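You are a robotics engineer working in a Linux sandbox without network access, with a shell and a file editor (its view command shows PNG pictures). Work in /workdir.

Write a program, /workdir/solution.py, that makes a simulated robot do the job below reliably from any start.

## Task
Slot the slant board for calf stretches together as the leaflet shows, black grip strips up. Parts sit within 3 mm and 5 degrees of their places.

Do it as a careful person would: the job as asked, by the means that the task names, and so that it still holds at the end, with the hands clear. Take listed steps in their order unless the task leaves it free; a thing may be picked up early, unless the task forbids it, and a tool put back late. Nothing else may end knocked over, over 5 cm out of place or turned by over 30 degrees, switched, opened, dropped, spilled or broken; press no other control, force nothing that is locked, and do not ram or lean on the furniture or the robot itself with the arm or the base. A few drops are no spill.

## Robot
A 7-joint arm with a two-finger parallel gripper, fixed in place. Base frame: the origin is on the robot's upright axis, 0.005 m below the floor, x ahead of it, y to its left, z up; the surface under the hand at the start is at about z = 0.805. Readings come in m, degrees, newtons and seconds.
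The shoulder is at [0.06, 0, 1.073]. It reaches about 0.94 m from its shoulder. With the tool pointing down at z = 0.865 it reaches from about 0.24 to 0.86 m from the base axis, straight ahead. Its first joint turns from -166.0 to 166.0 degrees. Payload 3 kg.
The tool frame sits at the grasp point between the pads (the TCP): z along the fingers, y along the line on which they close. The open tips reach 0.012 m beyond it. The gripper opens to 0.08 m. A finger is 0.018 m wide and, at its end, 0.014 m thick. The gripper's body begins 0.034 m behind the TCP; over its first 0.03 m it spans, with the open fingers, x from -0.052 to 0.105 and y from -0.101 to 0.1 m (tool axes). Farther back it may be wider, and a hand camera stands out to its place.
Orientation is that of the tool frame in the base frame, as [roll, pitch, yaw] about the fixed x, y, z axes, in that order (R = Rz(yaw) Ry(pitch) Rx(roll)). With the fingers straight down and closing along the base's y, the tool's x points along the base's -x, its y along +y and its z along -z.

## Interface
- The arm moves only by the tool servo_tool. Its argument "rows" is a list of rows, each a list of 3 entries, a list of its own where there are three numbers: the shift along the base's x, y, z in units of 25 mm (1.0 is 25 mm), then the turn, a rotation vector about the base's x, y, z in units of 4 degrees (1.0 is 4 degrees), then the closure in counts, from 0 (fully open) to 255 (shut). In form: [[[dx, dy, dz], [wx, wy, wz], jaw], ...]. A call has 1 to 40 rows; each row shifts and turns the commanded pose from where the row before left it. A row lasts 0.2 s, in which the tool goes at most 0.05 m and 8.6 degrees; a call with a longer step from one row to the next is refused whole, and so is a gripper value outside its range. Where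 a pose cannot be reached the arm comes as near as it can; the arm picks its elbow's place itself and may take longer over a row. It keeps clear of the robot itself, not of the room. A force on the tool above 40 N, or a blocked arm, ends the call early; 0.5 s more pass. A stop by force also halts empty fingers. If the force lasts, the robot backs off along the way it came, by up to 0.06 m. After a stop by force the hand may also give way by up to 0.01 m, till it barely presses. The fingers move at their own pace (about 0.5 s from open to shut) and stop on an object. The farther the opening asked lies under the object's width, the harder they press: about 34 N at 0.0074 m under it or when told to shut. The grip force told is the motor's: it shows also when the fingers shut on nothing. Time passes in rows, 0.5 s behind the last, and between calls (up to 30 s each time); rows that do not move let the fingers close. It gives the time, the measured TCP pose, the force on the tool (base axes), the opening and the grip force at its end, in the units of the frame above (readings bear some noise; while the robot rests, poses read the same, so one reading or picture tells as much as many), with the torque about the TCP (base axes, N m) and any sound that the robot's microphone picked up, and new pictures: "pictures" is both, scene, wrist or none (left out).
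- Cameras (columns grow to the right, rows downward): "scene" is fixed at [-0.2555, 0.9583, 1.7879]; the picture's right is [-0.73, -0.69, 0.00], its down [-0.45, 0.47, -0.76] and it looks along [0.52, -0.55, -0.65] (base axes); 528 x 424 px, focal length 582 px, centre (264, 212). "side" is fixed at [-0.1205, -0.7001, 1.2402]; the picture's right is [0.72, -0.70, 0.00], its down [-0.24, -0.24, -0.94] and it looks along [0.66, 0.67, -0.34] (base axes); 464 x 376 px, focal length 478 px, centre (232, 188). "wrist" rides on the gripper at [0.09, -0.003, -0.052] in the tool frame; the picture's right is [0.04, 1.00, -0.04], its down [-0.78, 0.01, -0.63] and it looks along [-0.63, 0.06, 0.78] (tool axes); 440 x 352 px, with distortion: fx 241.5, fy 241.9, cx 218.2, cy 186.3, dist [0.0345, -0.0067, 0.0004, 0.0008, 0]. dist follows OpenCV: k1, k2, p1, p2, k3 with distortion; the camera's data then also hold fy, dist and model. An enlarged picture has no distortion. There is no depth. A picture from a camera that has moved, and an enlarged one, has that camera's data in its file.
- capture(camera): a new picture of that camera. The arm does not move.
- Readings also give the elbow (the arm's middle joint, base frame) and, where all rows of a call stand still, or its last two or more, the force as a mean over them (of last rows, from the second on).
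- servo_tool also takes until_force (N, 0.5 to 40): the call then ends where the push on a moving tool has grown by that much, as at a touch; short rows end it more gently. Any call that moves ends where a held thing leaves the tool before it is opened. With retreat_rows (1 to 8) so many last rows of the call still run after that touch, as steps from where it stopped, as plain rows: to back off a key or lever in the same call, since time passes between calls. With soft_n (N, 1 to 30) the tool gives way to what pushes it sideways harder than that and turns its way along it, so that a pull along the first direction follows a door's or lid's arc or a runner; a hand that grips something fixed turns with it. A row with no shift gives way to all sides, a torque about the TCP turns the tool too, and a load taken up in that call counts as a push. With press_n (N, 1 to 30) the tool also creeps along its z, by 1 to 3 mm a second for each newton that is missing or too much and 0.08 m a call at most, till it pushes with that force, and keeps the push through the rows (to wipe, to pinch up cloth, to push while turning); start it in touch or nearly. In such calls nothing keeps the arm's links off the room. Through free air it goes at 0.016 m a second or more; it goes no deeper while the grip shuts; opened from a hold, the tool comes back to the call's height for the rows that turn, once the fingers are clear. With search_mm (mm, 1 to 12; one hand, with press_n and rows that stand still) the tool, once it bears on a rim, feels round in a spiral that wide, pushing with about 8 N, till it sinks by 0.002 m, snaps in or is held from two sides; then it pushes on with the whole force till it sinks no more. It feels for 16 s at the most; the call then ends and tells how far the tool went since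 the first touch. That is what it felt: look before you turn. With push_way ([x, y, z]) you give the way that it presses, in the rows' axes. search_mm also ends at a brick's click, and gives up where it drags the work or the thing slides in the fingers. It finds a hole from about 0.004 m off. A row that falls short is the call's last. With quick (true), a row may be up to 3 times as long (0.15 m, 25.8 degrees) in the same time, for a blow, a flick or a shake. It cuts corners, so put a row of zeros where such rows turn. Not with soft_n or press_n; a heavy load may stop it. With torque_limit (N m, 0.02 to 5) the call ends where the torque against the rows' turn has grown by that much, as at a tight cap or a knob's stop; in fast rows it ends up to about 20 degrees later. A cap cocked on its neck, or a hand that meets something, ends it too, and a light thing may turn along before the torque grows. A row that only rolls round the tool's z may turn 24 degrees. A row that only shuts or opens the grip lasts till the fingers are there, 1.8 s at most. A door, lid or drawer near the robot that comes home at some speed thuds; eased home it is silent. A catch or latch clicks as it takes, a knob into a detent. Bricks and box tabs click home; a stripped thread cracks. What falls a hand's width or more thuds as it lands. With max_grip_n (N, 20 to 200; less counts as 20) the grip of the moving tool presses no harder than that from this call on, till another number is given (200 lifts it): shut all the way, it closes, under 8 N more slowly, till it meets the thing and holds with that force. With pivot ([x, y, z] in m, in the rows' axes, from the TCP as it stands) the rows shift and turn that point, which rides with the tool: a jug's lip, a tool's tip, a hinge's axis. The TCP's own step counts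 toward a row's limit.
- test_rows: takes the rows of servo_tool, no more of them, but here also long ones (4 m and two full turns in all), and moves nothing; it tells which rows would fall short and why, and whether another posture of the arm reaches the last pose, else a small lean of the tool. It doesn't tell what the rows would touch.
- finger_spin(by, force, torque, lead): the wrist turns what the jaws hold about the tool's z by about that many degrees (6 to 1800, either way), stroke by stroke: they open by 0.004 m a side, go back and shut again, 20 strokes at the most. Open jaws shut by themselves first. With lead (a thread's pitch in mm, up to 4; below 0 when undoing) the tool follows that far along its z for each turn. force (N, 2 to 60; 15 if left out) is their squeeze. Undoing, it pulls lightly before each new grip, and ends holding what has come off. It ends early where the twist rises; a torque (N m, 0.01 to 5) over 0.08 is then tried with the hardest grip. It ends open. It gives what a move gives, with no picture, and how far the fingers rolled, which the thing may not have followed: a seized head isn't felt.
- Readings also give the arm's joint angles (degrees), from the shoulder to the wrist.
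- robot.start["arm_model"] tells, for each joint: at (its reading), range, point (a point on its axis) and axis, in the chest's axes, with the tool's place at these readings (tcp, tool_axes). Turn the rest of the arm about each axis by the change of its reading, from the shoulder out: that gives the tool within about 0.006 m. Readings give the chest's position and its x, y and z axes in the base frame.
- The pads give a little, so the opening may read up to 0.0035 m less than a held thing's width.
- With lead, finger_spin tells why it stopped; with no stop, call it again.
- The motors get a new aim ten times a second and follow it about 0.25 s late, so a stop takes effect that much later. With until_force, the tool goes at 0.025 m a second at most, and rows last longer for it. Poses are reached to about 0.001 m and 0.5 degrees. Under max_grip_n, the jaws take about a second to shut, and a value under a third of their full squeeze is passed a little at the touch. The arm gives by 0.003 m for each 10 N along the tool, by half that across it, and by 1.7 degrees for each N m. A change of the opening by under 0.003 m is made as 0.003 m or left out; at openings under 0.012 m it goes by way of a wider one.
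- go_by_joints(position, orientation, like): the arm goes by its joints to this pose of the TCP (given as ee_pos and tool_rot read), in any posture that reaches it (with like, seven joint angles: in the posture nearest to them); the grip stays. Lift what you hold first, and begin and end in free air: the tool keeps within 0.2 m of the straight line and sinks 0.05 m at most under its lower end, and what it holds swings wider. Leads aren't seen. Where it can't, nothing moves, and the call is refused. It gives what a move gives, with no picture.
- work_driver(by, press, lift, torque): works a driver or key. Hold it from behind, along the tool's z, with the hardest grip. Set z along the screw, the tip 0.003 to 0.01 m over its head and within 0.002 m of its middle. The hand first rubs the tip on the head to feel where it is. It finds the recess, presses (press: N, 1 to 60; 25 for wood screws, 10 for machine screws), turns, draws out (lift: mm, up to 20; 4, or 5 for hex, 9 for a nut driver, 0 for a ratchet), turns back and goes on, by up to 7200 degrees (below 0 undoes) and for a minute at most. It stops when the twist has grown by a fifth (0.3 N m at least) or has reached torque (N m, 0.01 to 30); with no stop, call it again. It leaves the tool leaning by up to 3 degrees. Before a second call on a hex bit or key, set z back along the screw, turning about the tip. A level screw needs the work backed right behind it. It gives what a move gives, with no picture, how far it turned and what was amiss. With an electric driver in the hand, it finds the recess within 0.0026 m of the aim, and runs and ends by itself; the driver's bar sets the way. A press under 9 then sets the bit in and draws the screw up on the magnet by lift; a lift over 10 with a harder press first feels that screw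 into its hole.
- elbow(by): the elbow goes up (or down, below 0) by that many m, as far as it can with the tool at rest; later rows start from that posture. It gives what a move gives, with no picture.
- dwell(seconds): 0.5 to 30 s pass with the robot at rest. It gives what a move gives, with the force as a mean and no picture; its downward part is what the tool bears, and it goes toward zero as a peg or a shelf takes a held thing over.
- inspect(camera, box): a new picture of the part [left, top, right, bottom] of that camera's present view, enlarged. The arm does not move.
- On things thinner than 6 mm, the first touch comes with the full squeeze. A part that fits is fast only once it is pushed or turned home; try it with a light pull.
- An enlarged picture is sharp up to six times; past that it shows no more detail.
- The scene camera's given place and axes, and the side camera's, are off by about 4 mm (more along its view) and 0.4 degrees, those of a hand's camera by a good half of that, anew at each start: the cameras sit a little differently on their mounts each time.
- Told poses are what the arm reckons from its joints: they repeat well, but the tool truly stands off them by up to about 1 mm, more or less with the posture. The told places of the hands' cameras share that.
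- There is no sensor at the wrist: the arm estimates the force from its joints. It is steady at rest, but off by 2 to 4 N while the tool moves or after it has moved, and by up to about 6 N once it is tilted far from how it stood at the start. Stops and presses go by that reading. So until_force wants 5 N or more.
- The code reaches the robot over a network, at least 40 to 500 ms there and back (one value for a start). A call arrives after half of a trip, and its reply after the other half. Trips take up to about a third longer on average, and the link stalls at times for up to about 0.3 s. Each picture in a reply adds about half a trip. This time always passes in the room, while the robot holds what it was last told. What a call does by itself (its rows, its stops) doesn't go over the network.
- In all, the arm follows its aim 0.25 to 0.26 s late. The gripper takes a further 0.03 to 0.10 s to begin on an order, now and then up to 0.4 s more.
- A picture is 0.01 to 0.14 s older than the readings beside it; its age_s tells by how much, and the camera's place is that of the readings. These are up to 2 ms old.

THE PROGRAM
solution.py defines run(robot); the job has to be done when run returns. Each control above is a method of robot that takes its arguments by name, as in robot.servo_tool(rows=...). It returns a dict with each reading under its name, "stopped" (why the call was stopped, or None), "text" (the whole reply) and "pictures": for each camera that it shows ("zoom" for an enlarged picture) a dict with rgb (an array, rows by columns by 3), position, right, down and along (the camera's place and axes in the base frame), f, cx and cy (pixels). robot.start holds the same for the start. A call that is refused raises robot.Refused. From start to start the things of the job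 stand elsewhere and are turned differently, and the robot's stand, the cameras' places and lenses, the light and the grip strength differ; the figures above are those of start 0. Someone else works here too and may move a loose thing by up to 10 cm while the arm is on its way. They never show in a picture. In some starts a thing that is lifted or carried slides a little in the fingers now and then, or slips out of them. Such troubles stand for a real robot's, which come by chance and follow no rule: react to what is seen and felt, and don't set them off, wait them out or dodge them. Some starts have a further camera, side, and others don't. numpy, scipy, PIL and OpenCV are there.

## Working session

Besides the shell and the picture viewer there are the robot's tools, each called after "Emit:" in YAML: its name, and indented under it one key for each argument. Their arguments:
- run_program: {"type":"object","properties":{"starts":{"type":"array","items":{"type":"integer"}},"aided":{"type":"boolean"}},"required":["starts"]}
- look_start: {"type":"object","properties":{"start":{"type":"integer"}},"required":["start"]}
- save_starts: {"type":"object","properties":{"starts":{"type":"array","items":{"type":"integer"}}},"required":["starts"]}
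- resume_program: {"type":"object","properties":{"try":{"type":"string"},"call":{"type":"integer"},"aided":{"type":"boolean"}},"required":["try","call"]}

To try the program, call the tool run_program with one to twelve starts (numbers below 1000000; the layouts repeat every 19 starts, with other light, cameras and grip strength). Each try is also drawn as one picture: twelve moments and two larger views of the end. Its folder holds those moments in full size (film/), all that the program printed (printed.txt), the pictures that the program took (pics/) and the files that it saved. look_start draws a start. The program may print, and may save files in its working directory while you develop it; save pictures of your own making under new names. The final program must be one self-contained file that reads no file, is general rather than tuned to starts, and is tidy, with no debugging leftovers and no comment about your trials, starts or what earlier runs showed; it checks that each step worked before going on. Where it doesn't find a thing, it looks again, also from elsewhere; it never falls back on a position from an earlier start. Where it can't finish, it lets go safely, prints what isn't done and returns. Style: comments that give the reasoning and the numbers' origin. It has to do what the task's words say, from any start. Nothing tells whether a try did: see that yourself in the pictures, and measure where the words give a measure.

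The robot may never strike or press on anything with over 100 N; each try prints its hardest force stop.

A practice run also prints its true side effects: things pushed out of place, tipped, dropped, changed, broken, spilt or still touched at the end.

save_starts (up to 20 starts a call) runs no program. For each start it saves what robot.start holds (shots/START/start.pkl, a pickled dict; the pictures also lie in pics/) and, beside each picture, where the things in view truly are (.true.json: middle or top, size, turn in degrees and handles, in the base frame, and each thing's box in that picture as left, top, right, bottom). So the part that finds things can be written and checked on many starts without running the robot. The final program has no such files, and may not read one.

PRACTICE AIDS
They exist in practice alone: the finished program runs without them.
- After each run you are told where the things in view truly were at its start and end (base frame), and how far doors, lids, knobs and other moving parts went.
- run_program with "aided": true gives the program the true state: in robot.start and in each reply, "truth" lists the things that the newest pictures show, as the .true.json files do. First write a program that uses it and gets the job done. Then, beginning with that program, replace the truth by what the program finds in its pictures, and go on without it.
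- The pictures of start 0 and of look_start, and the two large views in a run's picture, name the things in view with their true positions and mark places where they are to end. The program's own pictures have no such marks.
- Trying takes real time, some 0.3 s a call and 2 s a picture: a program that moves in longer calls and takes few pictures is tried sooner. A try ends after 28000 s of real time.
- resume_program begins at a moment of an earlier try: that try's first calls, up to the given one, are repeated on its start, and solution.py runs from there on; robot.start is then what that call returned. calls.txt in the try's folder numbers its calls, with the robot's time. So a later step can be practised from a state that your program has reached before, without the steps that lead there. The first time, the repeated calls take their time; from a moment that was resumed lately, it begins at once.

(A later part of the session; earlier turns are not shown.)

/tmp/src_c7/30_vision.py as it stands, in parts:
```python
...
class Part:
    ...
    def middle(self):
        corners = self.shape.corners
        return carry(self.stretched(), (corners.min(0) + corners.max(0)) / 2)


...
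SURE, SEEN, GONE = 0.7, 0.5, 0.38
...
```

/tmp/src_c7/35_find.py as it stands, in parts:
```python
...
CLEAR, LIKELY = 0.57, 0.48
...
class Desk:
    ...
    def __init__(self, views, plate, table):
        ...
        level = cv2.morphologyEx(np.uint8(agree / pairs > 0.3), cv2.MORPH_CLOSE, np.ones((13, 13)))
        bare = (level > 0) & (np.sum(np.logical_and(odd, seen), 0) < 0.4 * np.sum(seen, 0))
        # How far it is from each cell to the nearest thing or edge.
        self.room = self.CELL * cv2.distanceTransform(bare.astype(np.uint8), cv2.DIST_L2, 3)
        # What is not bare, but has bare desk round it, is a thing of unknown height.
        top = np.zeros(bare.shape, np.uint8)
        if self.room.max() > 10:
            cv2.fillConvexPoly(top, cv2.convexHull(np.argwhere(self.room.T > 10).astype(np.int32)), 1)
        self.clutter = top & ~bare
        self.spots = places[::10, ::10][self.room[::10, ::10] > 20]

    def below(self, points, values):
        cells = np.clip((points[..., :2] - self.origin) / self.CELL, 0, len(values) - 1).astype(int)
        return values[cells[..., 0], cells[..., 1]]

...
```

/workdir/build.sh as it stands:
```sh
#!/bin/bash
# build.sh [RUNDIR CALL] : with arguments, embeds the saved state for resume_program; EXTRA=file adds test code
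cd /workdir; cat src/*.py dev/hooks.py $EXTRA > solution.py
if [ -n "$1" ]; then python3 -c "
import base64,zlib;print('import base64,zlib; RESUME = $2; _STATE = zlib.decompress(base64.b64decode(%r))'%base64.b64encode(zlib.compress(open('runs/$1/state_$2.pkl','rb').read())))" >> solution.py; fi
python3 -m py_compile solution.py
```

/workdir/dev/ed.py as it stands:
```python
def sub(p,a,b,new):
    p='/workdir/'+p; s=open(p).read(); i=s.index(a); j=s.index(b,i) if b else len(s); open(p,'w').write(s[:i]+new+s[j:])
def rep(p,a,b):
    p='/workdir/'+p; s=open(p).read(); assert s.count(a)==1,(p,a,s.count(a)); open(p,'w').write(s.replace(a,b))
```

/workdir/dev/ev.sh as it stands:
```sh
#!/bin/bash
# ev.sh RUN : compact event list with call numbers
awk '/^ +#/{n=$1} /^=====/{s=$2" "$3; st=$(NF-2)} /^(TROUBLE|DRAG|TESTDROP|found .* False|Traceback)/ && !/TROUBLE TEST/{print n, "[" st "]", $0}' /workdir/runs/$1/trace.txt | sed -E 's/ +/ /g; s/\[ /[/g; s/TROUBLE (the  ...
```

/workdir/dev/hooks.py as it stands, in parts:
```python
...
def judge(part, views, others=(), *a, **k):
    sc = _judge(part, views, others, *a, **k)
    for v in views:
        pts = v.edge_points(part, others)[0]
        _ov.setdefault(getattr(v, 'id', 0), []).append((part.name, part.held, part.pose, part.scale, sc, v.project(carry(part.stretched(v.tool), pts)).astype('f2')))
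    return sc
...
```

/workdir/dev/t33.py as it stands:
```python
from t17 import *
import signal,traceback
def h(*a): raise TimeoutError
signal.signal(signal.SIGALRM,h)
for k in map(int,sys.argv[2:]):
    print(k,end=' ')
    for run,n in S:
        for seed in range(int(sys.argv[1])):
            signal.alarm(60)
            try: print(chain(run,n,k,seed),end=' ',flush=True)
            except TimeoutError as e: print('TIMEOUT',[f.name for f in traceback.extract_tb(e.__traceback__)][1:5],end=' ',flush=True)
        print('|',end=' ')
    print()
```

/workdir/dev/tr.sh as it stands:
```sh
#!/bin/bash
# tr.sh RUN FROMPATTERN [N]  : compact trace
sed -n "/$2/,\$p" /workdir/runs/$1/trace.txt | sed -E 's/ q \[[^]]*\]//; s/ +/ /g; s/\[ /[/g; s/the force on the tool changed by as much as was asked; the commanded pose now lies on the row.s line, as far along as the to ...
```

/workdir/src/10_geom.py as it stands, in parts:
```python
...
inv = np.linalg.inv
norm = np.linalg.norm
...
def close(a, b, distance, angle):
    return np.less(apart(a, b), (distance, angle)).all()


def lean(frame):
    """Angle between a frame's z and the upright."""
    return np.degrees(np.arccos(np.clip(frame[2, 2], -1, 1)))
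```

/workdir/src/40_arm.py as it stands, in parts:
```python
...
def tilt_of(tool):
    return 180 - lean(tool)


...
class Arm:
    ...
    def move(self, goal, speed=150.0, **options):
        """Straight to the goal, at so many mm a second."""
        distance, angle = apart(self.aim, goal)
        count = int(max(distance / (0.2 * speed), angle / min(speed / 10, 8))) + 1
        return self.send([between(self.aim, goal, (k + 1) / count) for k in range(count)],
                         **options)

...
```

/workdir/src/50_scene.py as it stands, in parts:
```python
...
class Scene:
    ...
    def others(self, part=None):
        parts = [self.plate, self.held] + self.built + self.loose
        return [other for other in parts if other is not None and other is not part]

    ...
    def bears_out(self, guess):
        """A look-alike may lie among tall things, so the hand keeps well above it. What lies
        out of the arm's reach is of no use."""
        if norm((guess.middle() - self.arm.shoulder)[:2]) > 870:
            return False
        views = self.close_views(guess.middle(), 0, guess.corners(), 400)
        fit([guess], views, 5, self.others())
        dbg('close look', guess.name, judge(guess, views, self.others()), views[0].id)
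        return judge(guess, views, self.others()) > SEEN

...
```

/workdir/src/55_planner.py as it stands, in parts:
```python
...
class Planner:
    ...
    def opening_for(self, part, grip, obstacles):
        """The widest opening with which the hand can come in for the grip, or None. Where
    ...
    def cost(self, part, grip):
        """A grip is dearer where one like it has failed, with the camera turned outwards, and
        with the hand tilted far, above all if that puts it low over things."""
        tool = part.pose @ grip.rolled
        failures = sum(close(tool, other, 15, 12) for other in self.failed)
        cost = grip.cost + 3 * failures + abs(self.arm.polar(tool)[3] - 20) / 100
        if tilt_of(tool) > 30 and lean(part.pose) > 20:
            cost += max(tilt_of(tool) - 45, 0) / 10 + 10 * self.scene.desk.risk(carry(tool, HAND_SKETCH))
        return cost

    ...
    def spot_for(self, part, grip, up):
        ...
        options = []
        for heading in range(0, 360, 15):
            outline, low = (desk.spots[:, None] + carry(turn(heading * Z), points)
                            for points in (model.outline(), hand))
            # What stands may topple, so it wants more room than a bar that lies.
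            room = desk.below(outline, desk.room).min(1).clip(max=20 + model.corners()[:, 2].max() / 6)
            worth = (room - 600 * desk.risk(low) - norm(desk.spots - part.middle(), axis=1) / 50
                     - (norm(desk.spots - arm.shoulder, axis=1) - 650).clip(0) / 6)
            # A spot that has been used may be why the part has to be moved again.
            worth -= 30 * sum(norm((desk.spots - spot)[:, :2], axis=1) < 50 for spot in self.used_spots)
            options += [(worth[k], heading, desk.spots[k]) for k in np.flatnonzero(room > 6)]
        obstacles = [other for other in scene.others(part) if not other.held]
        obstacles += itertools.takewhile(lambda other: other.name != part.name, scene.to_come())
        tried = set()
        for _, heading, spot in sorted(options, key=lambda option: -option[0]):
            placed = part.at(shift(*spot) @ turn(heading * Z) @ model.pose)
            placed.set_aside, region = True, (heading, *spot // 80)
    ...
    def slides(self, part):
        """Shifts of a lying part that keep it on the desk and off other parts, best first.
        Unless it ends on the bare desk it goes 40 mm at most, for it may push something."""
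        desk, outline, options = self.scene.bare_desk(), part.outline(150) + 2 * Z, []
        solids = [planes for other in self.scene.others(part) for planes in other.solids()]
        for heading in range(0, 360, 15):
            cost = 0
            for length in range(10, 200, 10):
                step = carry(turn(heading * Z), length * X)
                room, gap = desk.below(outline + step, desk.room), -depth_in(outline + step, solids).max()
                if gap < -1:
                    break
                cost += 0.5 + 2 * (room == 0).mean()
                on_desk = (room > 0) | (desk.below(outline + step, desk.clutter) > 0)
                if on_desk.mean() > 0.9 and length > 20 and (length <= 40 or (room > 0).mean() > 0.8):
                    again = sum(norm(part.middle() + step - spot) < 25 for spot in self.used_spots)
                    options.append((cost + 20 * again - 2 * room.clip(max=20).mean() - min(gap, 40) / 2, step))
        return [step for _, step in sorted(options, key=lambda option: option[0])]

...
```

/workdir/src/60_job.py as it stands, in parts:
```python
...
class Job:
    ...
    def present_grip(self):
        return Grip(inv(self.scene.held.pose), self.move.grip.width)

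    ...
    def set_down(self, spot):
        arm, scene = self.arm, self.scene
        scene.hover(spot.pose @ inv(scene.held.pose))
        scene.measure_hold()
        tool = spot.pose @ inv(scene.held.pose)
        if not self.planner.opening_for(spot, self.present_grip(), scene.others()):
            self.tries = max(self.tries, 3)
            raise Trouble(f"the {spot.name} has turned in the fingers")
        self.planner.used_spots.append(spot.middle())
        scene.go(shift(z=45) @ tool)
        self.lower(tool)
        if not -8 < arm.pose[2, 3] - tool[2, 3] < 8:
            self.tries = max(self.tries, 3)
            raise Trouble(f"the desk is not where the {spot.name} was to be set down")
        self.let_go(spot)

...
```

```bash
cd /workdir; for n in 347 353 390 530; do grep -B9 -A7 -E "^===== .* $n cpu" runs/024_start104/trace.txt | grep -E "^(grip|hold|SLID|TROUBLE)" | sed -E 's/ +/ /g; s/\[ /[/g' | cut -c1-200; echo; done
```

```text
grip slat [-40.66 -0. 15.12 -178.46 0. -23.49] roll 0.0 w 34.95 50.95 145.86 [-46.33 604.25 821.29 -28.63 11.2 14.56 0. ] (array([466., -424., 882.]), array([-1., 0., 0.]))
hold 0.6 [0.6] [-0.35 -0.4 0.19 0. -0.23 -0.04] [349]
hold 0.62 [0.2, 0.38, 0.77] [-1.19 -0.66 1.74 0.07 -0.03 -0. ] [350, 351, 352]
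TROUBLE the slat has turned in the fingers

hold 0.6 [0.6] [-0.35 -0.4 0.19 0. -0.23 -0.04] [349]
hold 0.62 [0.2, 0.38, 0.77] [-1.19 -0.66 1.74 0.07 -0.03 -0. ] [350, 351, 352]
TROUBLE the slat has turned in the fingers
hold 0.65 [0.65] [-0.14 0.46 -1.01 0. -0.1 -0.03] [355]
hold 0.57 [0.47, 0.79, 0.61] [-0.36 0.57 -0.21 0.06 0.5 -0.03] [356, 357, 358]
TROUBLE the slat has turned in the fingers

grip wedge [-99.14 -9.3 23.99 -4.91 107.28 112.38] roll 0.0 w 58.77 74.77 159.72 [-38.89 676.92 821.75 38.21 13.99 -10.32 0. ] (array([586., -584., 930.]), array([-1., 0., 0.]))
hold 0.82 [0.82] [-0.18 -0.92 -0.03 0.21 0.78 -0.5 ] [393]
TROUBLE the wedge has turned in the fingers

grip slat [70.51 0. -2.47 -68.88 -0. 166.3 ] roll 0.0 w 34.95 50.95 126.95 [-54.11 676.2 951.44 84.94 44.81 -4.03 0. ] (array([485., -425., 812.]), array([0., 0., 1.]))
hold 0.84 [0.84] [0.03 -0.57 0.61 0. -0.16 0.08] [532]
TROUBLE the slat has turned in the fingers
```

```bash
cd /workdir/dev; cat > /tmp/e.py <<'E'
from ed import *
J='src/60_job.py'
rep(J,'''        tool = spot.pose @ inv(scene.held.pose)
        if not self.planner.opening_for(spot, self.present_grip(), scene.others()):
''','''        grip = self.present_grip()
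        tool = spot.pose @ grip.frame
        if not (close(grip.frame, self.move.grip.frame, 3, 3) or self.planner.opening_for(spot, grip, scene.others())):
''')
E
PYTHONPATH=. python3 /tmp/e.py; cd ..; EXTRA=dev/x_stress.py ./build.sh
```

```text
(no output)
```

Emit:
run_program:
  starts: [106,107,108,109,110,111]
  aided: true

```text
start 106: the program ran to its end; ended at 979 s after 555 calls; force stops 0; side effects: sb side was dropped, not set down; sb rib low was dropped, not set down; picture: runs/027_start106/film.png
truly, at the start (base frame, m): base plate middle [0.381, 0.291, 0.809], turned 127.0 degrees; low cross rib middle [0.52, 0.14, 0.837], turned 137.0 degrees; tall cross rib middle [0.567, 0.096, 0.857], turned 137.0 degrees; wedge side middle [0.525, 0.383, 0.873], turned 133.0 degrees; wedge side middle [0.575, 0.431, 0.873], turned 133.0 degrees; heel bar middle [0.639, 0.05, 0.823], turned -38.0 degrees; tread slat middle [0.072, 0.599, 0.815], turned 102.0 degrees; tread slat middle [0.164, 0.559, 0.815], turned 137.0 degrees; tread slat middle [0.195, 0.511, 0.815], turned 136.0 degrees; tread slat middle [0.247, 0.477, 0.815], turned 128.0 degrees; tread slat middle [0.762, -0.092, 0.807], turned -41.0 degrees; rib board middle [0.592, 0.073, 0.81], turned -43.0 degrees; add key middle [0.754, 0.153, 0.857], slid to -0.0 (shut 0.0, open 0.002)
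truly, at the end (base frame, m): base plate middle [0.381, 0.291, 0.809], turned 128.0 degrees; low cross rib middle [0.411, 0.252, 0.835], turned -52.0 degrees; tall cross rib middle [0.33, 0.358, 0.855], turned 128.0 degrees; wedge side middle [0.338, 0.258, 0.885], turned 128.0 degrees; wedge side middle [0.424, 0.324, 0.885], turned 128.0 degrees; heel bar middle [0.454, 0.196, 0.873], turned -52.0 degrees; tread slat middle [0.345, 0.338, 0.929], turned -52.0 degrees; tread slat middle [0.373, 0.301, 0.912], turned 128.0 degrees; tread slat middle [0.401, 0.265, 0.895], turned 128.0 degrees; tread slat middle [0.43, 0.228, 0.878], turned 128.0 degrees; tread slat middle [0.316, 0.375, 0.946], turned -52.0 degrees; wedge board middle [0.55, 0.407, 0.811], turned -47.0 degrees; rib board middle [0.592, 0.073, 0.81], turned -43.0 degrees; middle bench drawer middle [0.458, 0.366, 0.667], slid to 0.0 (shut 0.0, open 0.36); add key middle [0.754, 0.153, 0.857], slid to -0.0 (shut 0.0, open 0.002); slant board leaflet middle [0.689, 0.559, 0.931], turned -48.0 degrees
truly, parts that move: add key slides from 0 (shut) to 2 (open) mm: -0 at the start, -0 to -0 on the way, -0 at the end; start key slides from 0 (shut) to 2 (open) mm: -0 at the start, -0 to -0 on the way, -0 at the end; clear key slides from 0 (shut) to 2 (open) mm: -0 at the start, -0 to -0 on the way, -0 at the end; middle bench drawer slides from 0 (shut) to 360 (open) mm: 0 at the start, 0 to 0 on the way, 0 at the end; mat spray trigger turns from 0 (shut) to 20 (open) degrees: -0 at the start, -0 to -0 on the way, -0 at the end
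The slant board is put together.

start 107: the program ran to its end; ended at 1235 s after 650 calls; force stops 0; side effects: sb tread was dropped, not set down; sb tread was dropped, not set down; sb tread was dropped, not set down; picture: runs/027_start107/film.png
truly, at the start (base frame, m): base plate middle [0.317, 0.48, 0.81], turned -53.0 degrees; low cross rib middle [0.463, 0.318, 0.841], turned 131.0 degrees; tall cross rib middle [0.508, 0.266, 0.861], turned 131.0 degrees; wedge side middle [0.429, 0.608, 0.878], turned 137.0 degrees; wedge side middle [0.479, 0.662, 0.878], turned 137.0 degrees; heel bar middle [0.561, 0.198, 0.826], turned 146.0 degrees; tread slat middle [0.046, 0.766, 0.816], turned 129.0 degrees; tread slat middle [0.074, 0.705, 0.816], turned 134.0 degrees; tread slat middle [0.117, 0.658, 0.816], turned 128.0 degrees; tread slat middle [0.173, 0.612, 0.816], turned 125.0 degrees; tread slat middle [0.674, 0.179, 0.816], turned 59.0 degrees; rib board middle [0.532, 0.238, 0.811], turned -49.0 degrees; add key middle [0.694, 0.328, 0.858], slid to -0.0 (shut 0.0, open 0.002); start key middle [0.721, 0.299, 0.858], slid to -0.0 (shut 0.0, open 0.002); hold timer middle [0.717, 0.295, 0.828], turned -48.0 degrees; clear key middle [0.748, 0.269, 0.858], slid to -0.0 (shut 0.0, open 0.002)
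truly, at the end (base frame, m): base plate middle [0.317, 0.48, 0.81], turned -53.0 degrees; low cross rib middle [0.285, 0.522, 0.838], turned -53.0 degrees; tall cross rib middle [0.37, 0.408, 0.859], turned 127.0 degrees; wedge side middle [0.27, 0.445, 0.891], turned -53.0 degrees; wedge side middle [0.363, 0.515, 0.891], turned -53.0 degrees; heel bar middle [0.24, 0.582, 0.879], turned 127.0 degrees; tread slat middle [0.325, 0.468, 0.92], turned 127.0 degrees; tread slat middle [0.295, 0.508, 0.902], turned 127.0 degrees; tread slat middle [0.265, 0.548, 0.884], turned -53.0 degrees; tread slat middle [0.385, 0.389, 0.956], turned 127.0 degrees; tread slat middle [0.355, 0.429, 0.938], turned 127.0 degrees; tread board middle [0.111, 0.692, 0.804], turned -53.0 degrees; wedge board middle [0.454, 0.636, 0.812], turned -43.0 degrees; yoga block middle [0.26, 0.937, 0.837], turned 52.0 degrees; middle bench drawer middle [0.395, 0.536, 0.668], slid to 0.0 (shut 0.0, open 0.36)
truly, parts that move: add key slides from 0 (shut) to 2 (open) mm: -0 at the start, -0 to -0 on the way, -0 at the end; start key slides from 0 (shut) to 2 (open) mm: -0 at the start, -0 to -0 on the way, -0 at the end; clear key slides from 0 (shut) to 2 (open) mm: -0 at the start, -0 to -0 on the way, -0 at the end; middle bench drawer slides from 0 (shut) to 360 (open) mm: 0 at the start, 0 to 0 on the way, 0 at the end; mat spray trigger turns from 0 (shut) to 20 (open) degrees: -0 at the start, -0 to -0 on the way, -0 at the end; right bench drawer slides from 0 (shut) to 360 (open) mm: 0 at the start, 0 to 0 on the way, 0 at the end; left bench drawer slides from 0 (shut) to 360 (open) mm: 42.7 at the start, 42.7 to 42.7 on the way, 42.7 at the end
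The slant board is put together.

start 108: the program ran to its end; ended at 2802 s after 1189 calls; force stops 0; side effects: sb rib tall on the floor; sb rib tall was dropped, not set down; picture: runs/027_start108/film.png
truly, at the start (base frame, m): base plate middle [0.506, 0.336, 0.803], turned -45.0 degrees; low cross rib middle [0.641, 0.154, 0.833], turned 131.0 degrees; tall cross rib middle [0.686, 0.102, 0.854], turned 131.0 degrees; wedge side middle [0.627, 0.472, 0.871], turned 126.0 degrees; wedge side middle [0.686, 0.516, 0.871], turned 126.0 degrees; heel bar middle [0.711, 0.036, 0.818], turned 128.0 degrees; tread slat middle [0.158, 0.73, 0.805], turned -149.0 degrees; tread slat middle [0.29, 0.645, 0.809], turned -37.0 degrees; tread slat middle [0.343, 0.583, 0.809], turned 141.0 degrees; tread slat middle [0.394, 0.517, 0.809], turned 128.0 degrees; tread slat middle [0.799, -0.072, 0.806], turned 177.0 degrees; tread board middle [0.321, 0.597, 0.796], turned -54.0 degrees; wedge board middle [0.657, 0.494, 0.805], turned -54.0 degrees
truly, at the end (base frame, m): base plate middle [0.506, 0.336, 0.803], turned -45.0 degrees; low cross rib middle [0.641, 0.154, 0.833], turned 131.0 degrees; tall cross rib middle [-0.101, 0.323, -0.002], turned -21.0 degrees; wedge side middle [0.627, 0.472, 0.871], turned 126.0 degrees; wedge side middle [0.687, 0.516, 0.871], turned 126.0 degrees; heel bar middle [0.711, 0.036, 0.818], turned 128.0 degrees; tread slat middle [0.158, 0.73, 0.805], turned -149.0 degrees; tread slat middle [0.29, 0.645, 0.809], turned -37.0 degrees; tread slat middle [0.343, 0.583, 0.809], turned 141.0 degrees; tread slat middle [0.394, 0.517, 0.809], turned 128.0 degrees; tread slat middle [0.799, -0.072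, 0.806], turned 177.0 degrees; pink shorts middle [0.024, 0.961, 0.824], its own corners (two of the hem, then the upper outer ends) [[0.072, 0.982, 0.793], [-0.011, 1.068, 0.793], [-0.108, 1.012, 0.797], [-0.043, 0.888, 0.797]], the middle of its top edge [-0.041, 1.008, 0.793], 17% lying open
truly, parts that move: middle bench drawer slides from 0 (shut) to 360 (open) mm: 0 at the start, 0 to 0 on the way, 0 at the end; add key slides from 0 (shut) to 2 (open) mm: -0 at the start, -0 to -0 on the way, -0 at the end; start key slides from 0 (shut) to 2 (open) mm: -0 at the start, -0 to -0 on the way, -0 at the end; clear key slides from 0 (shut) to 2 (open) mm: -0 at the start, -0 to -0 on the way, -0 at the end; mat spray trigger turns from 0 (shut) to 20 (open) degrees: -0 at the start, -0 to -0 on the way, -0 at the end; left bench drawer slides from 0 (shut) to 360 (open) mm: 0 at the start, 0 to 0 on the way, 0 at the end; right bench drawer slides from 0 (shut) to 360 (open) mm: 0 at the start, 0 to 0 on the way, 0 at the end
Not done. Still to be put in: tall rib, low rib, wedge, wedge, heel bar, slat, slat, slat, slat, slat

start 109: the program ran to its end; ended at 1562 s after 743 calls; force stops 0; side effects: none; picture: runs/027_start109/film.png
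truly, at the start (base frame, m): base plate middle [0.451, 0.466, 0.813], turned -47.0 degrees; low cross rib middle [0.627, 0.26, 0.843], turned 136.0 degrees; tall cross rib middle [0.676, 0.214, 0.863], turned 136.0 degrees; wedge side middle [0.587, 0.553, 0.88], turned 130.0 degrees; wedge side middle [0.643, 0.6, 0.88], turned 130.0 degrees; heel bar middle [0.705, 0.186, 0.829], turned 140.0 degrees; tread slat middle [0.084, 0.761, 0.817], turned -100.0 degrees; tread slat middle [0.185, 0.717, 0.819], turned 144.0 degrees; tread slat middle [0.226, 0.64, 0.819], turned 139.0 degrees; tread slat middle [0.34, 0.656, 0.819], turned 138.0 degrees; tread slat middle [0.799, 0.063, 0.818], turned -157.0 degrees; tread board middle [0.226, 0.675, 0.807], turned -49.0 degrees
truly, at the end (base frame, m): base plate middle [0.451, 0.465, 0.813], turned -48.0 degrees; low cross rib middle [0.416, 0.504, 0.841], turned 132.0 degrees; tall cross rib middle [0.511, 0.4, 0.861], turned 132.0 degrees; wedge side middle [0.409, 0.427, 0.893], turned -48.0 degrees; wedge side middle [0.493, 0.504, 0.893], turned -48.0 degrees; heel bar middle [0.366, 0.559, 0.881], turned 132.0 degrees; tread slat middle [0.461, 0.455, 0.922], turned 132.0 degrees; tread slat middle [0.428, 0.491, 0.904], turned 132.0 degrees; tread slat middle [0.395, 0.527, 0.886], turned 132.0 degrees; tread slat middle [0.526, 0.383, 0.957], turned -48.0 degrees; tread slat middle [0.493, 0.419, 0.939], turned 132.0 degrees; tread board middle [0.226, 0.675, 0.807], turned -49.0 degrees; wedge board middle [0.622, 0.584, 0.815], turned -53.0 degrees; middle bench drawer middle [0.541, 0.503, 0.671], slid to 0.0 (shut 0.0, open 0.36); yoga block middle [0.387, 0.956, 0.841], turned 39.0 degrees
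truly, parts that move: middle bench drawer slides from 0 (shut) to 360 (open) mm: 0 at the start, 0 to 0 on the way, 0 at the end; add key slides from 0 (shut) to 2 (open) mm: -0 at the start, -0 to -0 on the way, -0 at the end; start key slides from 0 (shut) to 2 (open) mm: -0 at the start, -0 to -0 on the way, -0 at the end; clear key slides from 0 (shut) to 2 (open) mm: -0 at the start, -0 to -0 on the way, -0 at the end; mat spray trigger turns from 0 (shut) to 20 (open) degrees: -0 at the start, -0 to -0 on the way, -0 at the end; right bench drawer slides from 0 (shut) to 360 (open) mm: 0 at the start, 0 to 0 on the way, 0 at the end; left bench drawer slides from 0 (shut) to 360 (open) mm: 0 at the start, 0 to 0 on the way, 0 at the end
The slant board is put together.

start 110: the program ran to its end; ended at 1622 s after 761 calls; force stops 0; side effects: none; picture: runs/027_start110/film.png
truly, at the start (base frame, m): base plate middle [0.559, 0.037, 0.81], turned -98.0 degrees; low cross rib middle [0.558, -0.151, 0.835], turned 83.0 degrees; tall cross rib middle [0.556, -0.234, 0.855], turned 82.0 degrees; wedge side middle [0.724, 0.082, 0.87], turned 98.0 degrees; wedge side middle [0.789, 0.091, 0.87], turned 98.0 degrees; heel bar middle [0.555, -0.301, 0.824], turned -98.0 degrees; tread slat middle [0.528, 0.516, 0.815], turned 141.0 degrees; tread slat middle [0.558, 0.402, 0.816], turned -73.0 degrees; tread slat middle [0.524, 0.342, 0.816], turned 102.0 degrees; tread slat middle [0.578, 0.287, 0.816], turned -86.0 degrees; tread slat middle [0.534, -0.476, 0.808], turned 30.0 degrees; rib board middle [0.551, -0.267, 0.811], turned -98.0 degrees; add key middle [0.715, -0.299, 0.859], slid to -0.0 (shut 0.0, open 0.002);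 wedge board middle [0.756, 0.087, 0.812], turned -82.0 degrees
truly, at the end (base frame, m): base plate middle [0.559, 0.037, 0.81], turned -98.0 degrees; low cross rib middle [0.566, 0.084, 0.835], turned 82.0 degrees; tall cross rib middle [0.548, -0.041, 0.853], turned 82.0 degrees; wedge side middle [0.509, 0.044, 0.882], turned -98.0 degrees; wedge side middle [0.611, 0.03, 0.882], turned -98.0 degrees; heel bar middle [0.576, 0.149, 0.871], turned -98.0 degrees; tread slat middle [0.552, -0.018, 0.923], turned 82.0 degrees; tread slat middle [0.564, 0.068, 0.892], turned -98.0 degrees; tread slat middle [0.558, 0.025, 0.908], turned 82.0 degrees; tread slat middle [0.571, 0.112, 0.876], turned -98.0 degrees; tread slat middle [0.545, -0.062, 0.939], turned 82.0 degrees; wedge board middle [0.759, 0.087, 0.812], turned -83.0 degrees; tread board middle [0.543, 0.376, 0.805], turned -82.0 degrees; middle bench drawer middle [0.647, 0.047, 0.669], slid to 0.0 (shut 0.0, open 0.36); slant board leaflet middle [0.971, 0.069, 0.933], turned -90.0 degrees; yoga block middle [0.837, 0.444, 0.839], turned -66.0 degrees
truly, parts that move: add key slides from 0 (shut) to 2 (open) mm: -0 at the start, -0 to -0 on the way, -0 at the end; mat spray trigger turns from 0 (shut) to 20 (open) degrees: -0 at the start, -0 to -0 on the way, -0 at the end; middle bench drawer slides from 0 (shut) to 360 (open) mm: 0 at the start, 0 to 0 on the way, 0 at the end; start key slides from 0 (shut) to 2 (open) mm: -0 at the start, -0 to -0 on the way, -0 at the end; clear key slides from 0 (shut) to 2 (open) mm: -0 at the start, -0 to -0 on the way, -0 at the end; right bench drawer slides from 0 (shut) to 360 (open) mm: 0 at the start, 0 to 0 on the way, 0 at the end; left bench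 drawer slides from 0 (shut) to 360 (open) mm: 0 at the start, 0 to 0 on the way, 0 at the end
The slant board is put together.

start 111: the program ran to its end; ended at 964 s after 538 calls; force stops 0; side effects: none; picture: runs/027_start111/film.png
truly, at the start (base frame, m): base plate middle [0.469, 0.068, 0.805], turned -89.0 degrees; low cross rib middle [0.461, -0.192, 0.833], turned 97.0 degrees; tall cross rib middle [0.468, -0.256, 0.853], turned 97.0 degrees; wedge side middle [0.639, 0.058, 0.869], turned 97.0 degrees; wedge side middle [0.708, 0.066, 0.869], turned 97.0 degrees; heel bar middle [0.481, -0.294, 0.819], turned 97.0 degrees; tread slat middle [0.346, 0.54, 0.809], turned 18.0 degrees; tread slat middle [0.413, 0.413, 0.811], turned 99.0 degrees; tread slat middle [0.433, 0.351, 0.811], turned 89.0 degrees; tread slat middle [0.422, 0.284, 0.811], turned 89.0 degrees; tread slat middle [0.475, -0.434, 0.809], turned -25.0 degrees; tread board middle [0.426, 0.378, 0.799], turned -88.0 degrees; yoga block middle [0.673, 0.533, 0.909], turned 79.0 degrees
truly, at the end (base frame, m): base plate middle [0.468, 0.068, 0.805], turned -90.0 degrees; low cross rib middle [0.468, 0.118, 0.831], turned 91.0 degrees; tall cross rib middle [0.469, -0.016, 0.851], turned 91.0 degrees; wedge side middle [0.414, 0.068, 0.881], turned -90.0 degrees; wedge side middle [0.522, 0.069, 0.881], turned -90.0 degrees; heel bar middle [0.467, 0.188, 0.869], turned 91.0 degrees; tread slat middle [0.468, 0.009, 0.925], turned -89.0 degrees; tread slat middle [0.468, 0.055, 0.908], turned 91.0 degrees; tread slat middle [0.468, 0.102, 0.891], turned 91.0 degrees; tread slat middle [0.467, 0.148, 0.874], turned 91.0 degrees; tread slat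 middle [0.469, -0.038, 0.942], turned 91.0 degrees; tread board middle [0.426, 0.378, 0.799], turned -88.0 degrees; wedge board middle [0.674, 0.062, 0.807], turned -83.0 degrees; yoga block middle [0.673, 0.533, 0.909], turned 79.0 degrees; middle bench drawer middle [0.549, 0.073, 0.663], slid to 0.0 (shut 0.0, open 0.36); slant board leaflet middle [0.857, 0.093, 0.927], turned -87.0 degrees
truly, parts that move: add key slides from 0 (shut) to 2 (open) mm: -0 at the start, -0 to -0 on the way, -0 at the end; mat spray trigger turns from 0 (shut) to 20 (open) degrees: -0 at the start, -0 to -0 on the way, -0 at the end; start key slides from 0 (shut) to 2 (open) mm: -0 at the start, -0 to -0 on the way, -0 at the end; clear key slides from 0 (shut) to 2 (open) mm: -0 at the start, -0 to -0 on the way, -0 at the end; middle bench drawer slides from 0 (shut) to 360 (open) mm: 0 at the start, 0 to 0 on the way, 0 at the end; left bench drawer slides from 0 (shut) to 360 (open) mm: 33.5 at the start, 33.5 to 33.5 on the way, 33.5 at the end
The slant board is put together.
```

```bash
cd /workdir; for s in 106 107 108 109 110 111; do echo == $s; dev/ev.sh 027_start$s 80 | grep -v "found .* False 0\.[45]" | awk '{k=$0; sub(/^#[0-9]+ \[[0-9]+\] /,"",k); if(k!=p) print; p=k}' | head -24; done
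```

```text
== 106
#96 [95] TESTDROP [410 252 1039]
#106 [99] found low rib False 0.8 [456 203 823] [0.01 1. 0.04] 101
#145 [144] TESTDROP [615 51 1115 ]
#155 [148] found low rib False 0.78 [561 88 827 ] [0.01 1. -0.08] 150
#268 [267] TESTDROP [417 349 1069]
#282 [271] found wedge False 0.78 [468 337 864] [0. -0.26 0.97] 273
== 107
#96 [87] part has slipped out of the fingers
#313 [312] TESTDROP [216 591 1024]
#323 [316] found slat False 0.84 [197 610 873] [0.7 0.01 0.71] 318
#338 [337] TESTDROP [200 610 1068]
#348 [341] found slat False 0.82 [196 610 873] [0.7 0. 0.72] 343
#362 [341] part has slipped out of the fingers
#372 [365] found slat False 0.83 [197 610 873] [0.7 -0. 0.72] 367
#425 [424] TESTDROP [158 652 1018]
#524 [523] TESTDROP [634 237 1023 ]
#545 [544] TESTDROP [491 375 1022]
#573 [566] part has slipped out of the fingers
#582 [575] found slat False 0.84 [356 427 948] [0. 0.19 0.98] 577
== 108
#66 [65] part has slipped out of the fingers
#98 [91] found tall rib False 0.69 [547 436 821] [-0.01 1. 0.05] 93
#106 [91] DRAG tall rib [547 436 822] [-15 25 0. ] [41 654 840 18 0. 0. 0. ]
#114 [111] tall rib is not where it was seen
#123 [116] found tall rib False 0.66 [538 455 816] [-0.03 -0.99 -0.12] 118
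#157 [148] part has slipped out of the fingers
#182 [181] TESTDROP [513 393 1076]
#192 [185] found tall rib False 0.71 [439 549 825] [0. -1. 0.] 187
#260 [259] TESTDROP [287 513 1081]
#362 [263] no tall rib is to be had
#457 [449] tall rib is not in the fingers
#467 [460] found tall rib False 0.62 [432 483 887] [-0.9 -0.31 0.3 ] 462
#471 [460] found tall rib False 0.6 [672 446 878] [0.82 0.46 -0.35] 462
#559 [460] no tall rib is to be had
#624 [561] tall rib is not where it was seen
#633 [626] found tall rib False 0.61 [638 457 913] [-0.93 -0.37 -0.02] 628
#705 [626] tall rib is not where it was seen
#714 [707] found tall rib False 0.67 [629 216 916] [0.96 -0.27 0.03] 709
#810 [707] no tall rib is to be had
== 109
#71 [65] part has slipped out of the fingers
#98 [73] tall rib is not home
#162 [161] part has slipped out of the fingers
#171 [164] found low rib False 0.77 [662 253 831] [-0.03 -1. 0.01] 166
#243 [242] TESTDROP [438 503 1045]
#486 [485] TESTDROP [171 697 1006]
#545 [544] TESTDROP [404 538 1029]
#555 [548] found slat False 0.78 [254 610 819 ] [-0.01 0.05 -1. ] 550
== 110
#161 [160] TESTDROP [701 55 1093]
#175 [164] wedge is not where it was seen
#188 [177] found wedge False 0.75 [713 15 831] [0.01 -1. -0.02] 179
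#227 [226] part has slipped out of the fingers
#240 [229] found wedge False 0.86 [711 5.91 825] [0.16 -0.99 -0.05] 231
#313 [306] TESTDROP [579 168 928]
#324 [317] found heel bar False 0.79 [621 251 817] [-0. 0.95 -0.31] 319
#356 [317] DRAG heel bar [620 252 818] [150 0. 0.] [24 614 843 20 0. -0. 0. ]
#364 [361] heel bar is not where it was seen
#374 [367] found heel bar False 0.79 [754 242 812] [-0.01 1. -0.06] 369
#387 [367] fingers met something at the heel bar
#396 [389] found heel bar False 0.78 [755 242 813 ] [0.01 1. 0.06] 391
#409 [389] fingers met something at the heel bar
#418 [411] found heel bar False 0.77 [755 242 812] [-0.01 1. -0.03] 413
#431 [411] fingers met something at the heel bar
#440 [433] found heel bar False 0.77 [755 242 811] [-0.01 1. -0.06] 435
#448 [433] DRAG heel bar [754 242 811] [43 25 0. ] [19 735 836 25 0. -0. 0. ]
#531 [522] part has slipped out of the fingers
== 111
#99 [98] TESTDROP [468 116 1033]
#235 [234] part has slipped out of the fingers
#242 [237] TESTDROP [490 -332 1157]
#273 [244] heel bar is not where it was seen
#363 [362] part has slipped out of the fingers
```

```bash
cd /workdir; for d in runs/024_* runs/027_*; do awk -v d=$(basename $d) '/^grip/{g=$2} /^ +#/{t=substr($2,2)+0} /^=====.* held/{if(!h)t0=t; h=1} /^grip/{h=0;t0=-1} /left the tool/{print d, g, (t0<0?"lift":t-t0), $0}' $d/trace.txt | sed -E 's/ +/ /g; s/\[ /[/g; s/ F .* w / w /; s/ q \[[^]]*\]//; s/: the held.*//' | cut -c1-130; done; dev/tr.sh 027_start110 '#383 ' 8 210; dev/tr.sh 027_start108 '#250 ' 14 210
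```

```text
024_start100 slat 1 #349 t604 18 [554.9 -234.3 988.4] w 0.0 33.8 stopped in row 5
024_start100 slat 2 #421 t721 40 [536.3 216.3 1077.1] w 0.0 33.8 stopped in row 5
027_start107 low lift #96 t188 3 [462.8 317.2 888.5] w 0.0 30.3 stopped in row 3
027_start107 slat lift #291 t578 3 [118. 658.2 860. ] w 0.0 27.3 stopped in row 3
027_start107 slat lift #362 t725 3 [191.1 617. 911.2] w 0.0 28.1 stopped in row 3
027_start107 slat 10 #573 t1097 3 [340.7 448. 1004.8] w 0.0 28.0 stopped in row 3
027_start108 tall 0 #66 t144 12 [686.1 102.1 924.3] w 0.0 24.5 stopped in row 1
027_start108 tall 5 #89 t179 6 [552.8 289. 1008.8] w 0.0 25.6 heard: thud stopped in row 4
027_start108 tall lift #157 t376 3 [101.4 685.4 917.5] w 0.0 25.2 stopped in row 3
027_start109 tall 23 #71 t186 6 [510.7 401.9 1079.6] w 0.0 30.2 stopped in row 1
027_start109 low 3 #162 t348 15 [597.7 314.4 1044.4] w 0.0 28.7 heard: thud stopped in row 7
027_start110 wedge 2 #227 t484 40 [738.6 14.5 1013.1] w 0.0 23.9 stopped in row 5
027_start110 slat lift #531 t1219 3 [577.6 289. 857.9] w 0.0 17.9 stopped in row 3
027_start110 slat lift #551 t1260 3 [577.5 289.2 857.1] w 0.0 24.0 stopped in row 3
027_start111 heel 2 #235 t469 20 [481.4 -290.5 1016. ] w 0.0 28.7 heard: thud stopped in row 6
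027_start111 slat 2 #363 t683 14 [433.2 350.7 953.6] w 0.0 29.2 stopped in row 4
 #250 t600 5 [116.2 596.8 901.6] F [1.0, 0.7, 2.2] w 22.7 0.0 lag [0.2 -0.1 0.4] [-0. -0. 0.]
===== tall rib 0 250 cpu 177
 #251 t609 40 [202.1 491.9 1037. ] F [1.3, -0.4, -1.0] w 22.7 0.1 lag [0.5 -0. -0.3] [-0.3 -0.2 0.2]
 #253 t611 6 [247.5 592.2 1036.9] F [-0.4, -1.1, -0.6] w 22.7 0.0 lag [-0.4 0.1 -0.4] [-0.4 -0.2 0.1]
track tall rib 0.9 [-0.37 -0.01 0.18 0.14 0.13 0.13] [252, 254]
refresh slat 0.87 [0.26 0.95 1.15 2.19 -0.54 0.17]
refresh slat 0.88 [0.24 0.19 0.48 0.77 -0.13 -0.02]
grip tall rib [0. 0. 10.65 0. -20. 0. ] roll 0 w 12.66 28.66 242.85 [73.16 559.58 873.44 -102.93 68.06 -15.8 0. ] None
 #255 t617 21 [259.4 514.4 889.2] F [-2.5, 1.4, -0.9] w 28.8 0.1 lag [0.7 -0. 0.3] [0. 0. 0.2]
track tall rib 0.91 [-0.32 -0.06 -0.26 -0.17 0.23 0.05] [256]
 #257 t620 10 {'until_force': 9} [221.8 535.1 872.6] F [-2.1, 1.3, 0.0] w 28.8 0.1 lag [0. -0.4 -0.8] [-0.4 0.2 -0.2]
 #258 t622 2 [221.9 535.1 872.6] F [-2.0, 1.5, 0.0] w 12.8 31.2 lag [0.1 -0.4 -0.8] [-0.4 0.2 -0.1]
 #259 t623 3 [222.7 534.7 902.7] F [-1.9, 1.0, -2.2] w 12.8 32.4 lag [0.9 -0.8 -0.7] [-0.1 0. -0.3]
===== tall rib 0 held 259 cpu 178
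```

```bash
cd /workdir; dev/tr.sh 027_start110 '#525 ' 10 170 | tail -8; dev/tr.sh 027_start110 '#549 ' 3 170; dev/tr.sh 027_start107 '#94 ' 3 170;  dev/tr.sh 027_start107 '#289 ' 3 170; dev/tr.sh 027_start107 '#564 ' 14 150 | grep '#'; dev/tr.sh 027_start109 '#63 ' 16 150; dev/tr.sh 027_start110 '#384 ' 5 210;  grep -A400 -E "#377 " runs/027_start110/trace.txt | grep -m1 -A4 ^grip | sed -E 's/ +/ /g' | cut -c1-200
```

```text
refresh slat 0.93 [0.65 0.16 0.39 0.92 0.06 -0.08]
refresh slat 0.94 [0.38 0.64 2.55 5.32 1.21 -0.35]
grip slat [0. 0. -3. 0. 0. 180.] roll 0 w 33.48 49.48 212.2 [29.14 593.58 826.95 -23.49 -0.15 -0.08 0. ] None
 #527 t1213 16 [578.1 288.7 872.1] F [0.9, -0.9, -1.4] w 49.8 0.1 lag [-0. -0.3 0.1] [0. -0.2 0.1]
track slat 0.9 [-0.28 0.1 0.01 0. -0.03 0. ] [528]
 #529 t1216 10 {'until_force': 9} [578.4 288.6 827.6] F [-0.4, -1.4, -1.0] w 49.8 0.1 lag [0.4 -0.4 0.6] [0. -0.1 0.1]
 #530 t1218 2 [578.3 288.7 827.8] F [-0.4, -1.3, -1.3] w 32.7 31.0 lag [0.3 -0.3 0.8] [0. -0.1 0.1]
 #531 t1219 3 [577.6 289. 857.9] F [0.0, -0.6, -2.1] w 0.0 17.9 stopped in row 3: the held thing left the tool; the commanded pose is now the measured one
 #549 t1257 10 {'until_force': 9} [577.4 289.3 827.6] F [-0.3, -0.6, -0.7] w 44.1 0.0 lag [0.1 0.3 0.8] [0. 0. 0.1]
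 #550 t1259 2 [577.4 289.2 827.7] F [-0.5, -0.5, -0.7] w 32.7 30.4 lag [0.1 0.2 0.9] [0. 0. -0.]
 #551 t1260 3 [577.5 289.2 857.1] F [-0.2, -0.5, -1.7] w 0.0 24.0 stopped in row 3: the held thing left the tool; the commanded pose is now the measured one
 #94 t185 9 {'until_force': 9} [463. 317.5 858.5] F [-0.5, -1.1, 1.5] w 28.8 0.0 lag [-0.2 0.3 0.2] [0. 0.1 0.2]
 #95 t186 2 [463. 317.3 858.6] F [-1.0, -1.2, 2.3] w 12.5 38.8 lag [-0.2 0.1 0.3] [0. 0.1 -0.2]
 #96 t188 3 [462.8 317.2 888.5] F [-0.3, 0.7, -0.6] w 0.0 30.3 stopped in row 3: the held thing left the tool; the commanded pose is now the measured one
 #289 t575 10 {'until_force': 9} [118. 657.5 829.1] F [-0.7, -1.3, 0.6] w 53.8 0.1 lag [0.1 0. 0.8] [-0.2 -0.3 -0.1]
 #290 t576 2 [116.7 657.6 829.5] F [-0.1, -0.4, 0.2] w 37.1 39.3 lag [-1.2 0.1 1.2] [-0. 0.1 -0.1]
 #291 t578 3 [118. 658.2 860. ] F [0.1, -1.5, -1.5] w 0.0 27.3 stopped in row 3: the held thing left the tool; the commanded pose is now the measured one
 #564 t1084 10 {'until_force': 9} [575.5 358.2 833.8] F [-0.5, -0.2, 1.3] w 54.1 0.0 lag [0.5 1. 0.2] [-0.1 -0.2 0.3]
 #565 t1086 2 [575.3 358.1 833.6] F [-0.8, -0.2, 1.3] w 37.1 39.2 lag [0.3 0.9 -0. ] [-0.1 -0.1 0.3]
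 #566 t1087 3 [579.6 361.8 862.8] F [-1.2, -0.8, -0.7] w 37.1 39.0 lag [0. 0.7 -0.2] [-0.1 -0.2 0.3]
 #567 t1091 17 [353.8 430.7 1029.1] F [-0.7, -2.6, -1.3] w 36.8 38.9 lag [-0.5 0.5 0.3] [0.2 -0.1 0.2]
 #569 t1093 3 [329.3 463.4 1016.2] F [-0.2, -1.5, -1.6] w 36.8 39.5 lag [0.1 0.5 0.3] [-0. -0.3 0.2]
 #571 t1095 5 [374.6 403.7 1044.1] F [-0.3, -1.2, -0.1] w 36.8 39.4 lag [0.1 0.8 0.8] [0.1 -0.2 0.2]
 #573 t1097 3 [340.7 448. 1004.8] F [-0.2, -1.9, -0.3] w 0.0 28.0 stopped in row 3: the held thing left the tool; the commanded pose is now the measur
 #574 t1098 3 [340.8 447.9 1004.5] F [-0.3, -2.1, -0.5] w 0.0 27.9 lag [0.1 -0.1 -0.3] [0.1 0.1 0. ]
 #63 t160 9 {'until_force': 9} [676.2 213.9 900.4] F [0.4, 0.0, 0.6] w 29.0 0.1 lag [0.7 0.3 0. ] [0.1 -0.2 -0.2]
 #64 t161 2 [676. 214. 900.6] F [-0.2, 0.0, 0.6] w 12.4 39.2 lag [0.5 0.4 0.2] [0.1 -0.1 -0.2]
 #65 t163 3 [676.1 213.9 930. ] F [-0.6, 0.7, -0.8] w 12.4 38.8 lag [0.7 0.3 -0.4] [0.1 -0.2 -0.1]
===== tall rib 0 held 65 cpu 38
 #66 t166 13 [512.2 401.4 1085.7] F [-0.7, -0.4, 0.6] w 12.4 0.1 lag [1.1 0.5 0. ] [0.3 -0. 0.2]
hold 0.37 [0.37] [0.12 0.35 -0.16 0.01 0.14 -0.02] [67]
hold 0.23 [0.31, 0.26, 0.14] [0.29 0.44 0.55 0. 0.13 -0. ] [68, 69, 70]
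 #71 t186 6 [510.7 401.9 1079.6] F [0.2, -0.2, 1.8] w 0.0 30.2 stopped in row 1: the held thing left the tool; the commanded pose is now the measured 
TROUBLE the part has slipped out of the fingers
 #72 t188 3 [510.7 401.8 1080. ] F [0.4, -0.3, 1.6] w 0.0 30.4 lag [0. -0.1 0.4] [0.1 -0.1 0. ]
 #73 t189 2 [510.7 401.8 1080. ] F [0.4, -0.3, 1.6] w 10.0 0.1 lag [0. -0.1 0.4] [0.1 -0.1 0. ]
===== tall rib 0 73 cpu 54
 #74 t192 7 [560. 349. 1170.5] F [-1.5, 0.4, 0.3] w 79.6 0.1 lag [-0.3 -0.2 0. ] [0. -0.2 0.1]
 #76 t194 4 [584.5 366.6 1173. ] F [0.0, -0.3, 1.7] w 79.6 0.1 lag [0.1 0.3 0.6] [0.1 -0.2 0.1]
 #78 t197 7 [467.3 455.7 1170.5] F [0.0, -0.8, 1.3] w 79.6 0.1 lag [0.1 0. 0. ] [-0.2 -0.1 -0.2]
 #80 t200 4 [486.9 477. 1172.3] F [-1.2, 0.5, 1.4] w 79.6 0.0 lag [0.2 -0.9 -0.1] [0.1 0.1 -0.1]
 #384 t870 16 [807.5 249.5 859.6] F [0.1, -0.4, -1.8] w 47.5 0.1 lag [-0.2 -0.1 -0.7] [0. -0.1 0. ]
track heel bar 0.89 [0.03 0.44 -0.31 0.02 -0.01 -0.06] [385]
 #386 t872 10 {'until_force': 9} [808.2 249.7 841.5] F [-1.3, -0.4, -1.9] w 47.5 0.2 stopped in row 7: TOUCH lag [0. 0. 0.] [0. -0. 0.]
 #387 t874 1 [807.3 249.7 841.8] F [-0.9, -0.5, -1.0] w 47.5 0.1 lag [-0.9 0. -0.7] [-0.4 0.7 -0. ]
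TROUBLE the fingers met something at the heel bar
```

```bash
cd /workdir; for d in runs/024_* runs/026_* runs/027_*; do echo -n "$(basename $d): "; grep "^close look" $d/trace.txt | awk '{s=$(NF-1); if(s>0.4) printf "%s%s@%s ", substr($3,1,1), s, $NF}'; echo; done; dev/tr.sh 027_start109 '#80 ' 40 130 | grep -v '^ #'
```

```text
024_start100: s0.84@385 s0.87@433 s0.76@545 s0.61@716 s0.75@812 s0.66@904 s0.63@994 s0.7@1124 s0.69@1218 s0.67@1420 
024_start101: 
024_start102: w0.91@147 w0.89@182 h0.86@281 
024_start103: h0.66@272 
024_start104: w0.84@192 w0.93@291 s0.85@332 w0.86@336 s0.95@665 
024_start105: 
026_start102: h0.9@364 
027_start106: l0.87@109 l0.87@158 w0.77@285 
027_start107: s0.92@326 s0.95@351 s0.93@375 s0.96@585 
027_start108: t0.74@101 t0.89@126 t0.57@170 t0.92@195 t0.5@446 t0.56@619 t0.46@636 t0.48@672 t0.54@700 t0.48@781 t0.49@809 t0.47@870 t0.45@874 t0.47@1092 
027_start109: l0.89@174 s0.96@558 
027_start110: w0.9@191 w0.89@243 h0.85@327 h0.78@377 h0.78@399 h0.78@421 h0.76@443 
027_start111: 
refresh heel bar 0.9 [-0.07 -0.05 0.56 -0.63 -0.14 0.15]
refresh low rib 0.86 [0.1 0.78 1.27 0.95 -0.03 0.14]
refresh slat 0.96 [0.37 0.22 -0.32 0.49 -0.17 -0.03]
refresh slat 0.92 [-0.8 -0.13 0.01 -0.34 0.19 -0.07]
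refresh wedge 0.88 [-0.13 -0.41 0.11 -0.06 -0.02 0.05]
refresh wedge 0.81 [-0.15 -0.25 0.42 -0.08 0.06 -0.01]
found tall rib True 0.73 [508.76 396.68 873.31] -139.43 7.37 75
build 0.87 [0.35 0.27 0.04 0. -0. 0.03] [83, 85]
 tall rib 0.36 [0.15 -0.59 0.28 0.18 0.02 -0.35]
pressed [-0.96 -0.58 -9.23 0.1 0. 0.34]
build 0.84 [-0.19 -0.15 -0.08 0. -0. -0.01] [90, 92]
 tall rib 0.45 [-0.31 -0.8 0.38 -0.15 0.03 0.28]
pressed [0.25 0.08 -9.11 0.1 0.1 0.13]
build 0.85 [-0.02 0.06 0.03 0. -0. 0.02] [97, 99]
 tall rib 0.41 [0.08 -0.94 0.22 -0.12 0.02 0.24]
TROUBLE the tall rib is not home
===== tall rib 0 100 cpu 57
refresh heel bar 0.89 [0.14 -0.29 -0.17 -0.14 0.11 -0.02]
refresh low rib 0.87 [-0.01 0.26 -0.44 0.01 0.39 0.24]
refresh slat 0.97 [-0.6 -0.32 -0.54 -1.02 -0.05 0.08]
refresh slat 0.93 [0.15 0.44 -0.38 0.2 0.15 0.09]
refresh slat 0.92 [-0.32 -1.01 -1.85 0.12 0.14 -0.07]
```

```bash
cd /workdir/dev; cat > /tmp/e.py <<'E'
from ed import *
rep('src/35_find.py','''        self.clutter = top & ~bare
''','''        self.clutter = top & ~bare
        # How far it is to the desk's edge, up to 140 mm, which a part that falls hardly rolls.
        self.inland = (self.CELL * cv2.distanceTransform(top, cv2.DIST_L2, 3)).clip(max=140)
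''')
P='src/55_planner.py'
rep(P,'''        """A grip is dearer where one like it has failed, with the camera turned outwards, and
        with the hand tilted far, above all if that puts it low over things."""''','''        """A grip is dearer where one like it has failed, and with the camera turned outwards.
        At a toppled part it is dearer, too, with the hand tilted far or low over things."""''')
rep(P,'if tilt_of(tool) > 30 and lean(part.pose) > 20:','if lean(part.pose) > 20:')
rep(P,'''            # A spot that has been used''','''            worth += desk.below(desk.spots, desk.inland) / 6
            # A spot that has been used''')
sub(P,'''                on_desk = (room > 0)''','''        return [step for''','''                inland = desk.below(outline + step, desk.inland)
                if (inland > 0).mean() > 0.9 and length > 20 and (length <= 40 or (room > 0).mean() > 0.8):
                    worth = 2 * room.clip(max=20).mean() + min(gap, 40) / 2 + inland.mean() / 10
                    worth -= 20 * sum(norm(part.middle() + step - spot) < 25 for spot in self.used_spots)
                    options.append((cost - worth, step))
''')
rep('src/50_scene.py','return judge(guess, views, self.others()) > SEEN','return judge(guess, views, self.others()) > CLEAR')
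E
PYTHONPATH=. python3 /tmp/e.py; (OMP_NUM_THREADS=1 timeout 560 python3 t33.py 2 0 1 > /tmp/a.txt 2>&1 & OMP_NUM_THREADS=1 timeout 560 python3 t33.py 2 2 4 6 > /tmp/b.txt 2>&1; wait); cat /tmp/a.txt /tmp/b.txt | sed -E 's/\([0-9]\)//g'; cd ..; EXTRA=dev/x_stress.py ./build.sh
```

```text
0 0> 3>210 | 3>3210 3>210 | TIMEOUT ['chain', 'choices', 'drag', 'can_go_on'] 3>210 | 3>3210 3>210 | 0> 3>21 | 3>3210 0> | 3>21 3>321 | 0> 3>21 | 
1 0>w 0> | 2>10 2>10 | 2>10 0> | 2>10 2>d10 | 2>10 2>10 | 2>10 2>1 | 2>10 0> | 0> 2>210 | 
2 2>1 2>1 | 0> 2>1 | 2>1 0> | 0> 2>1 | 2>10 2>10 | 0> 2>10 | 2>1 2>1 | 2>10 2>10 | 
4 2>10 0> | 0> 0> | 2>s1111 2>s1111 | 0>s 2>s10 | 2>s10 2>1s0 | 2>10 0> | 0>s 2>s1 | 0> 2>10 | 
6 2>1 2>10 | 2>10 2>10 | 2>10 2>1 | 2>10 2>10 | 2>1 2>10 | 2>10 2>10 | 2>d10 2>10 | 2>1 2>10 | 
```

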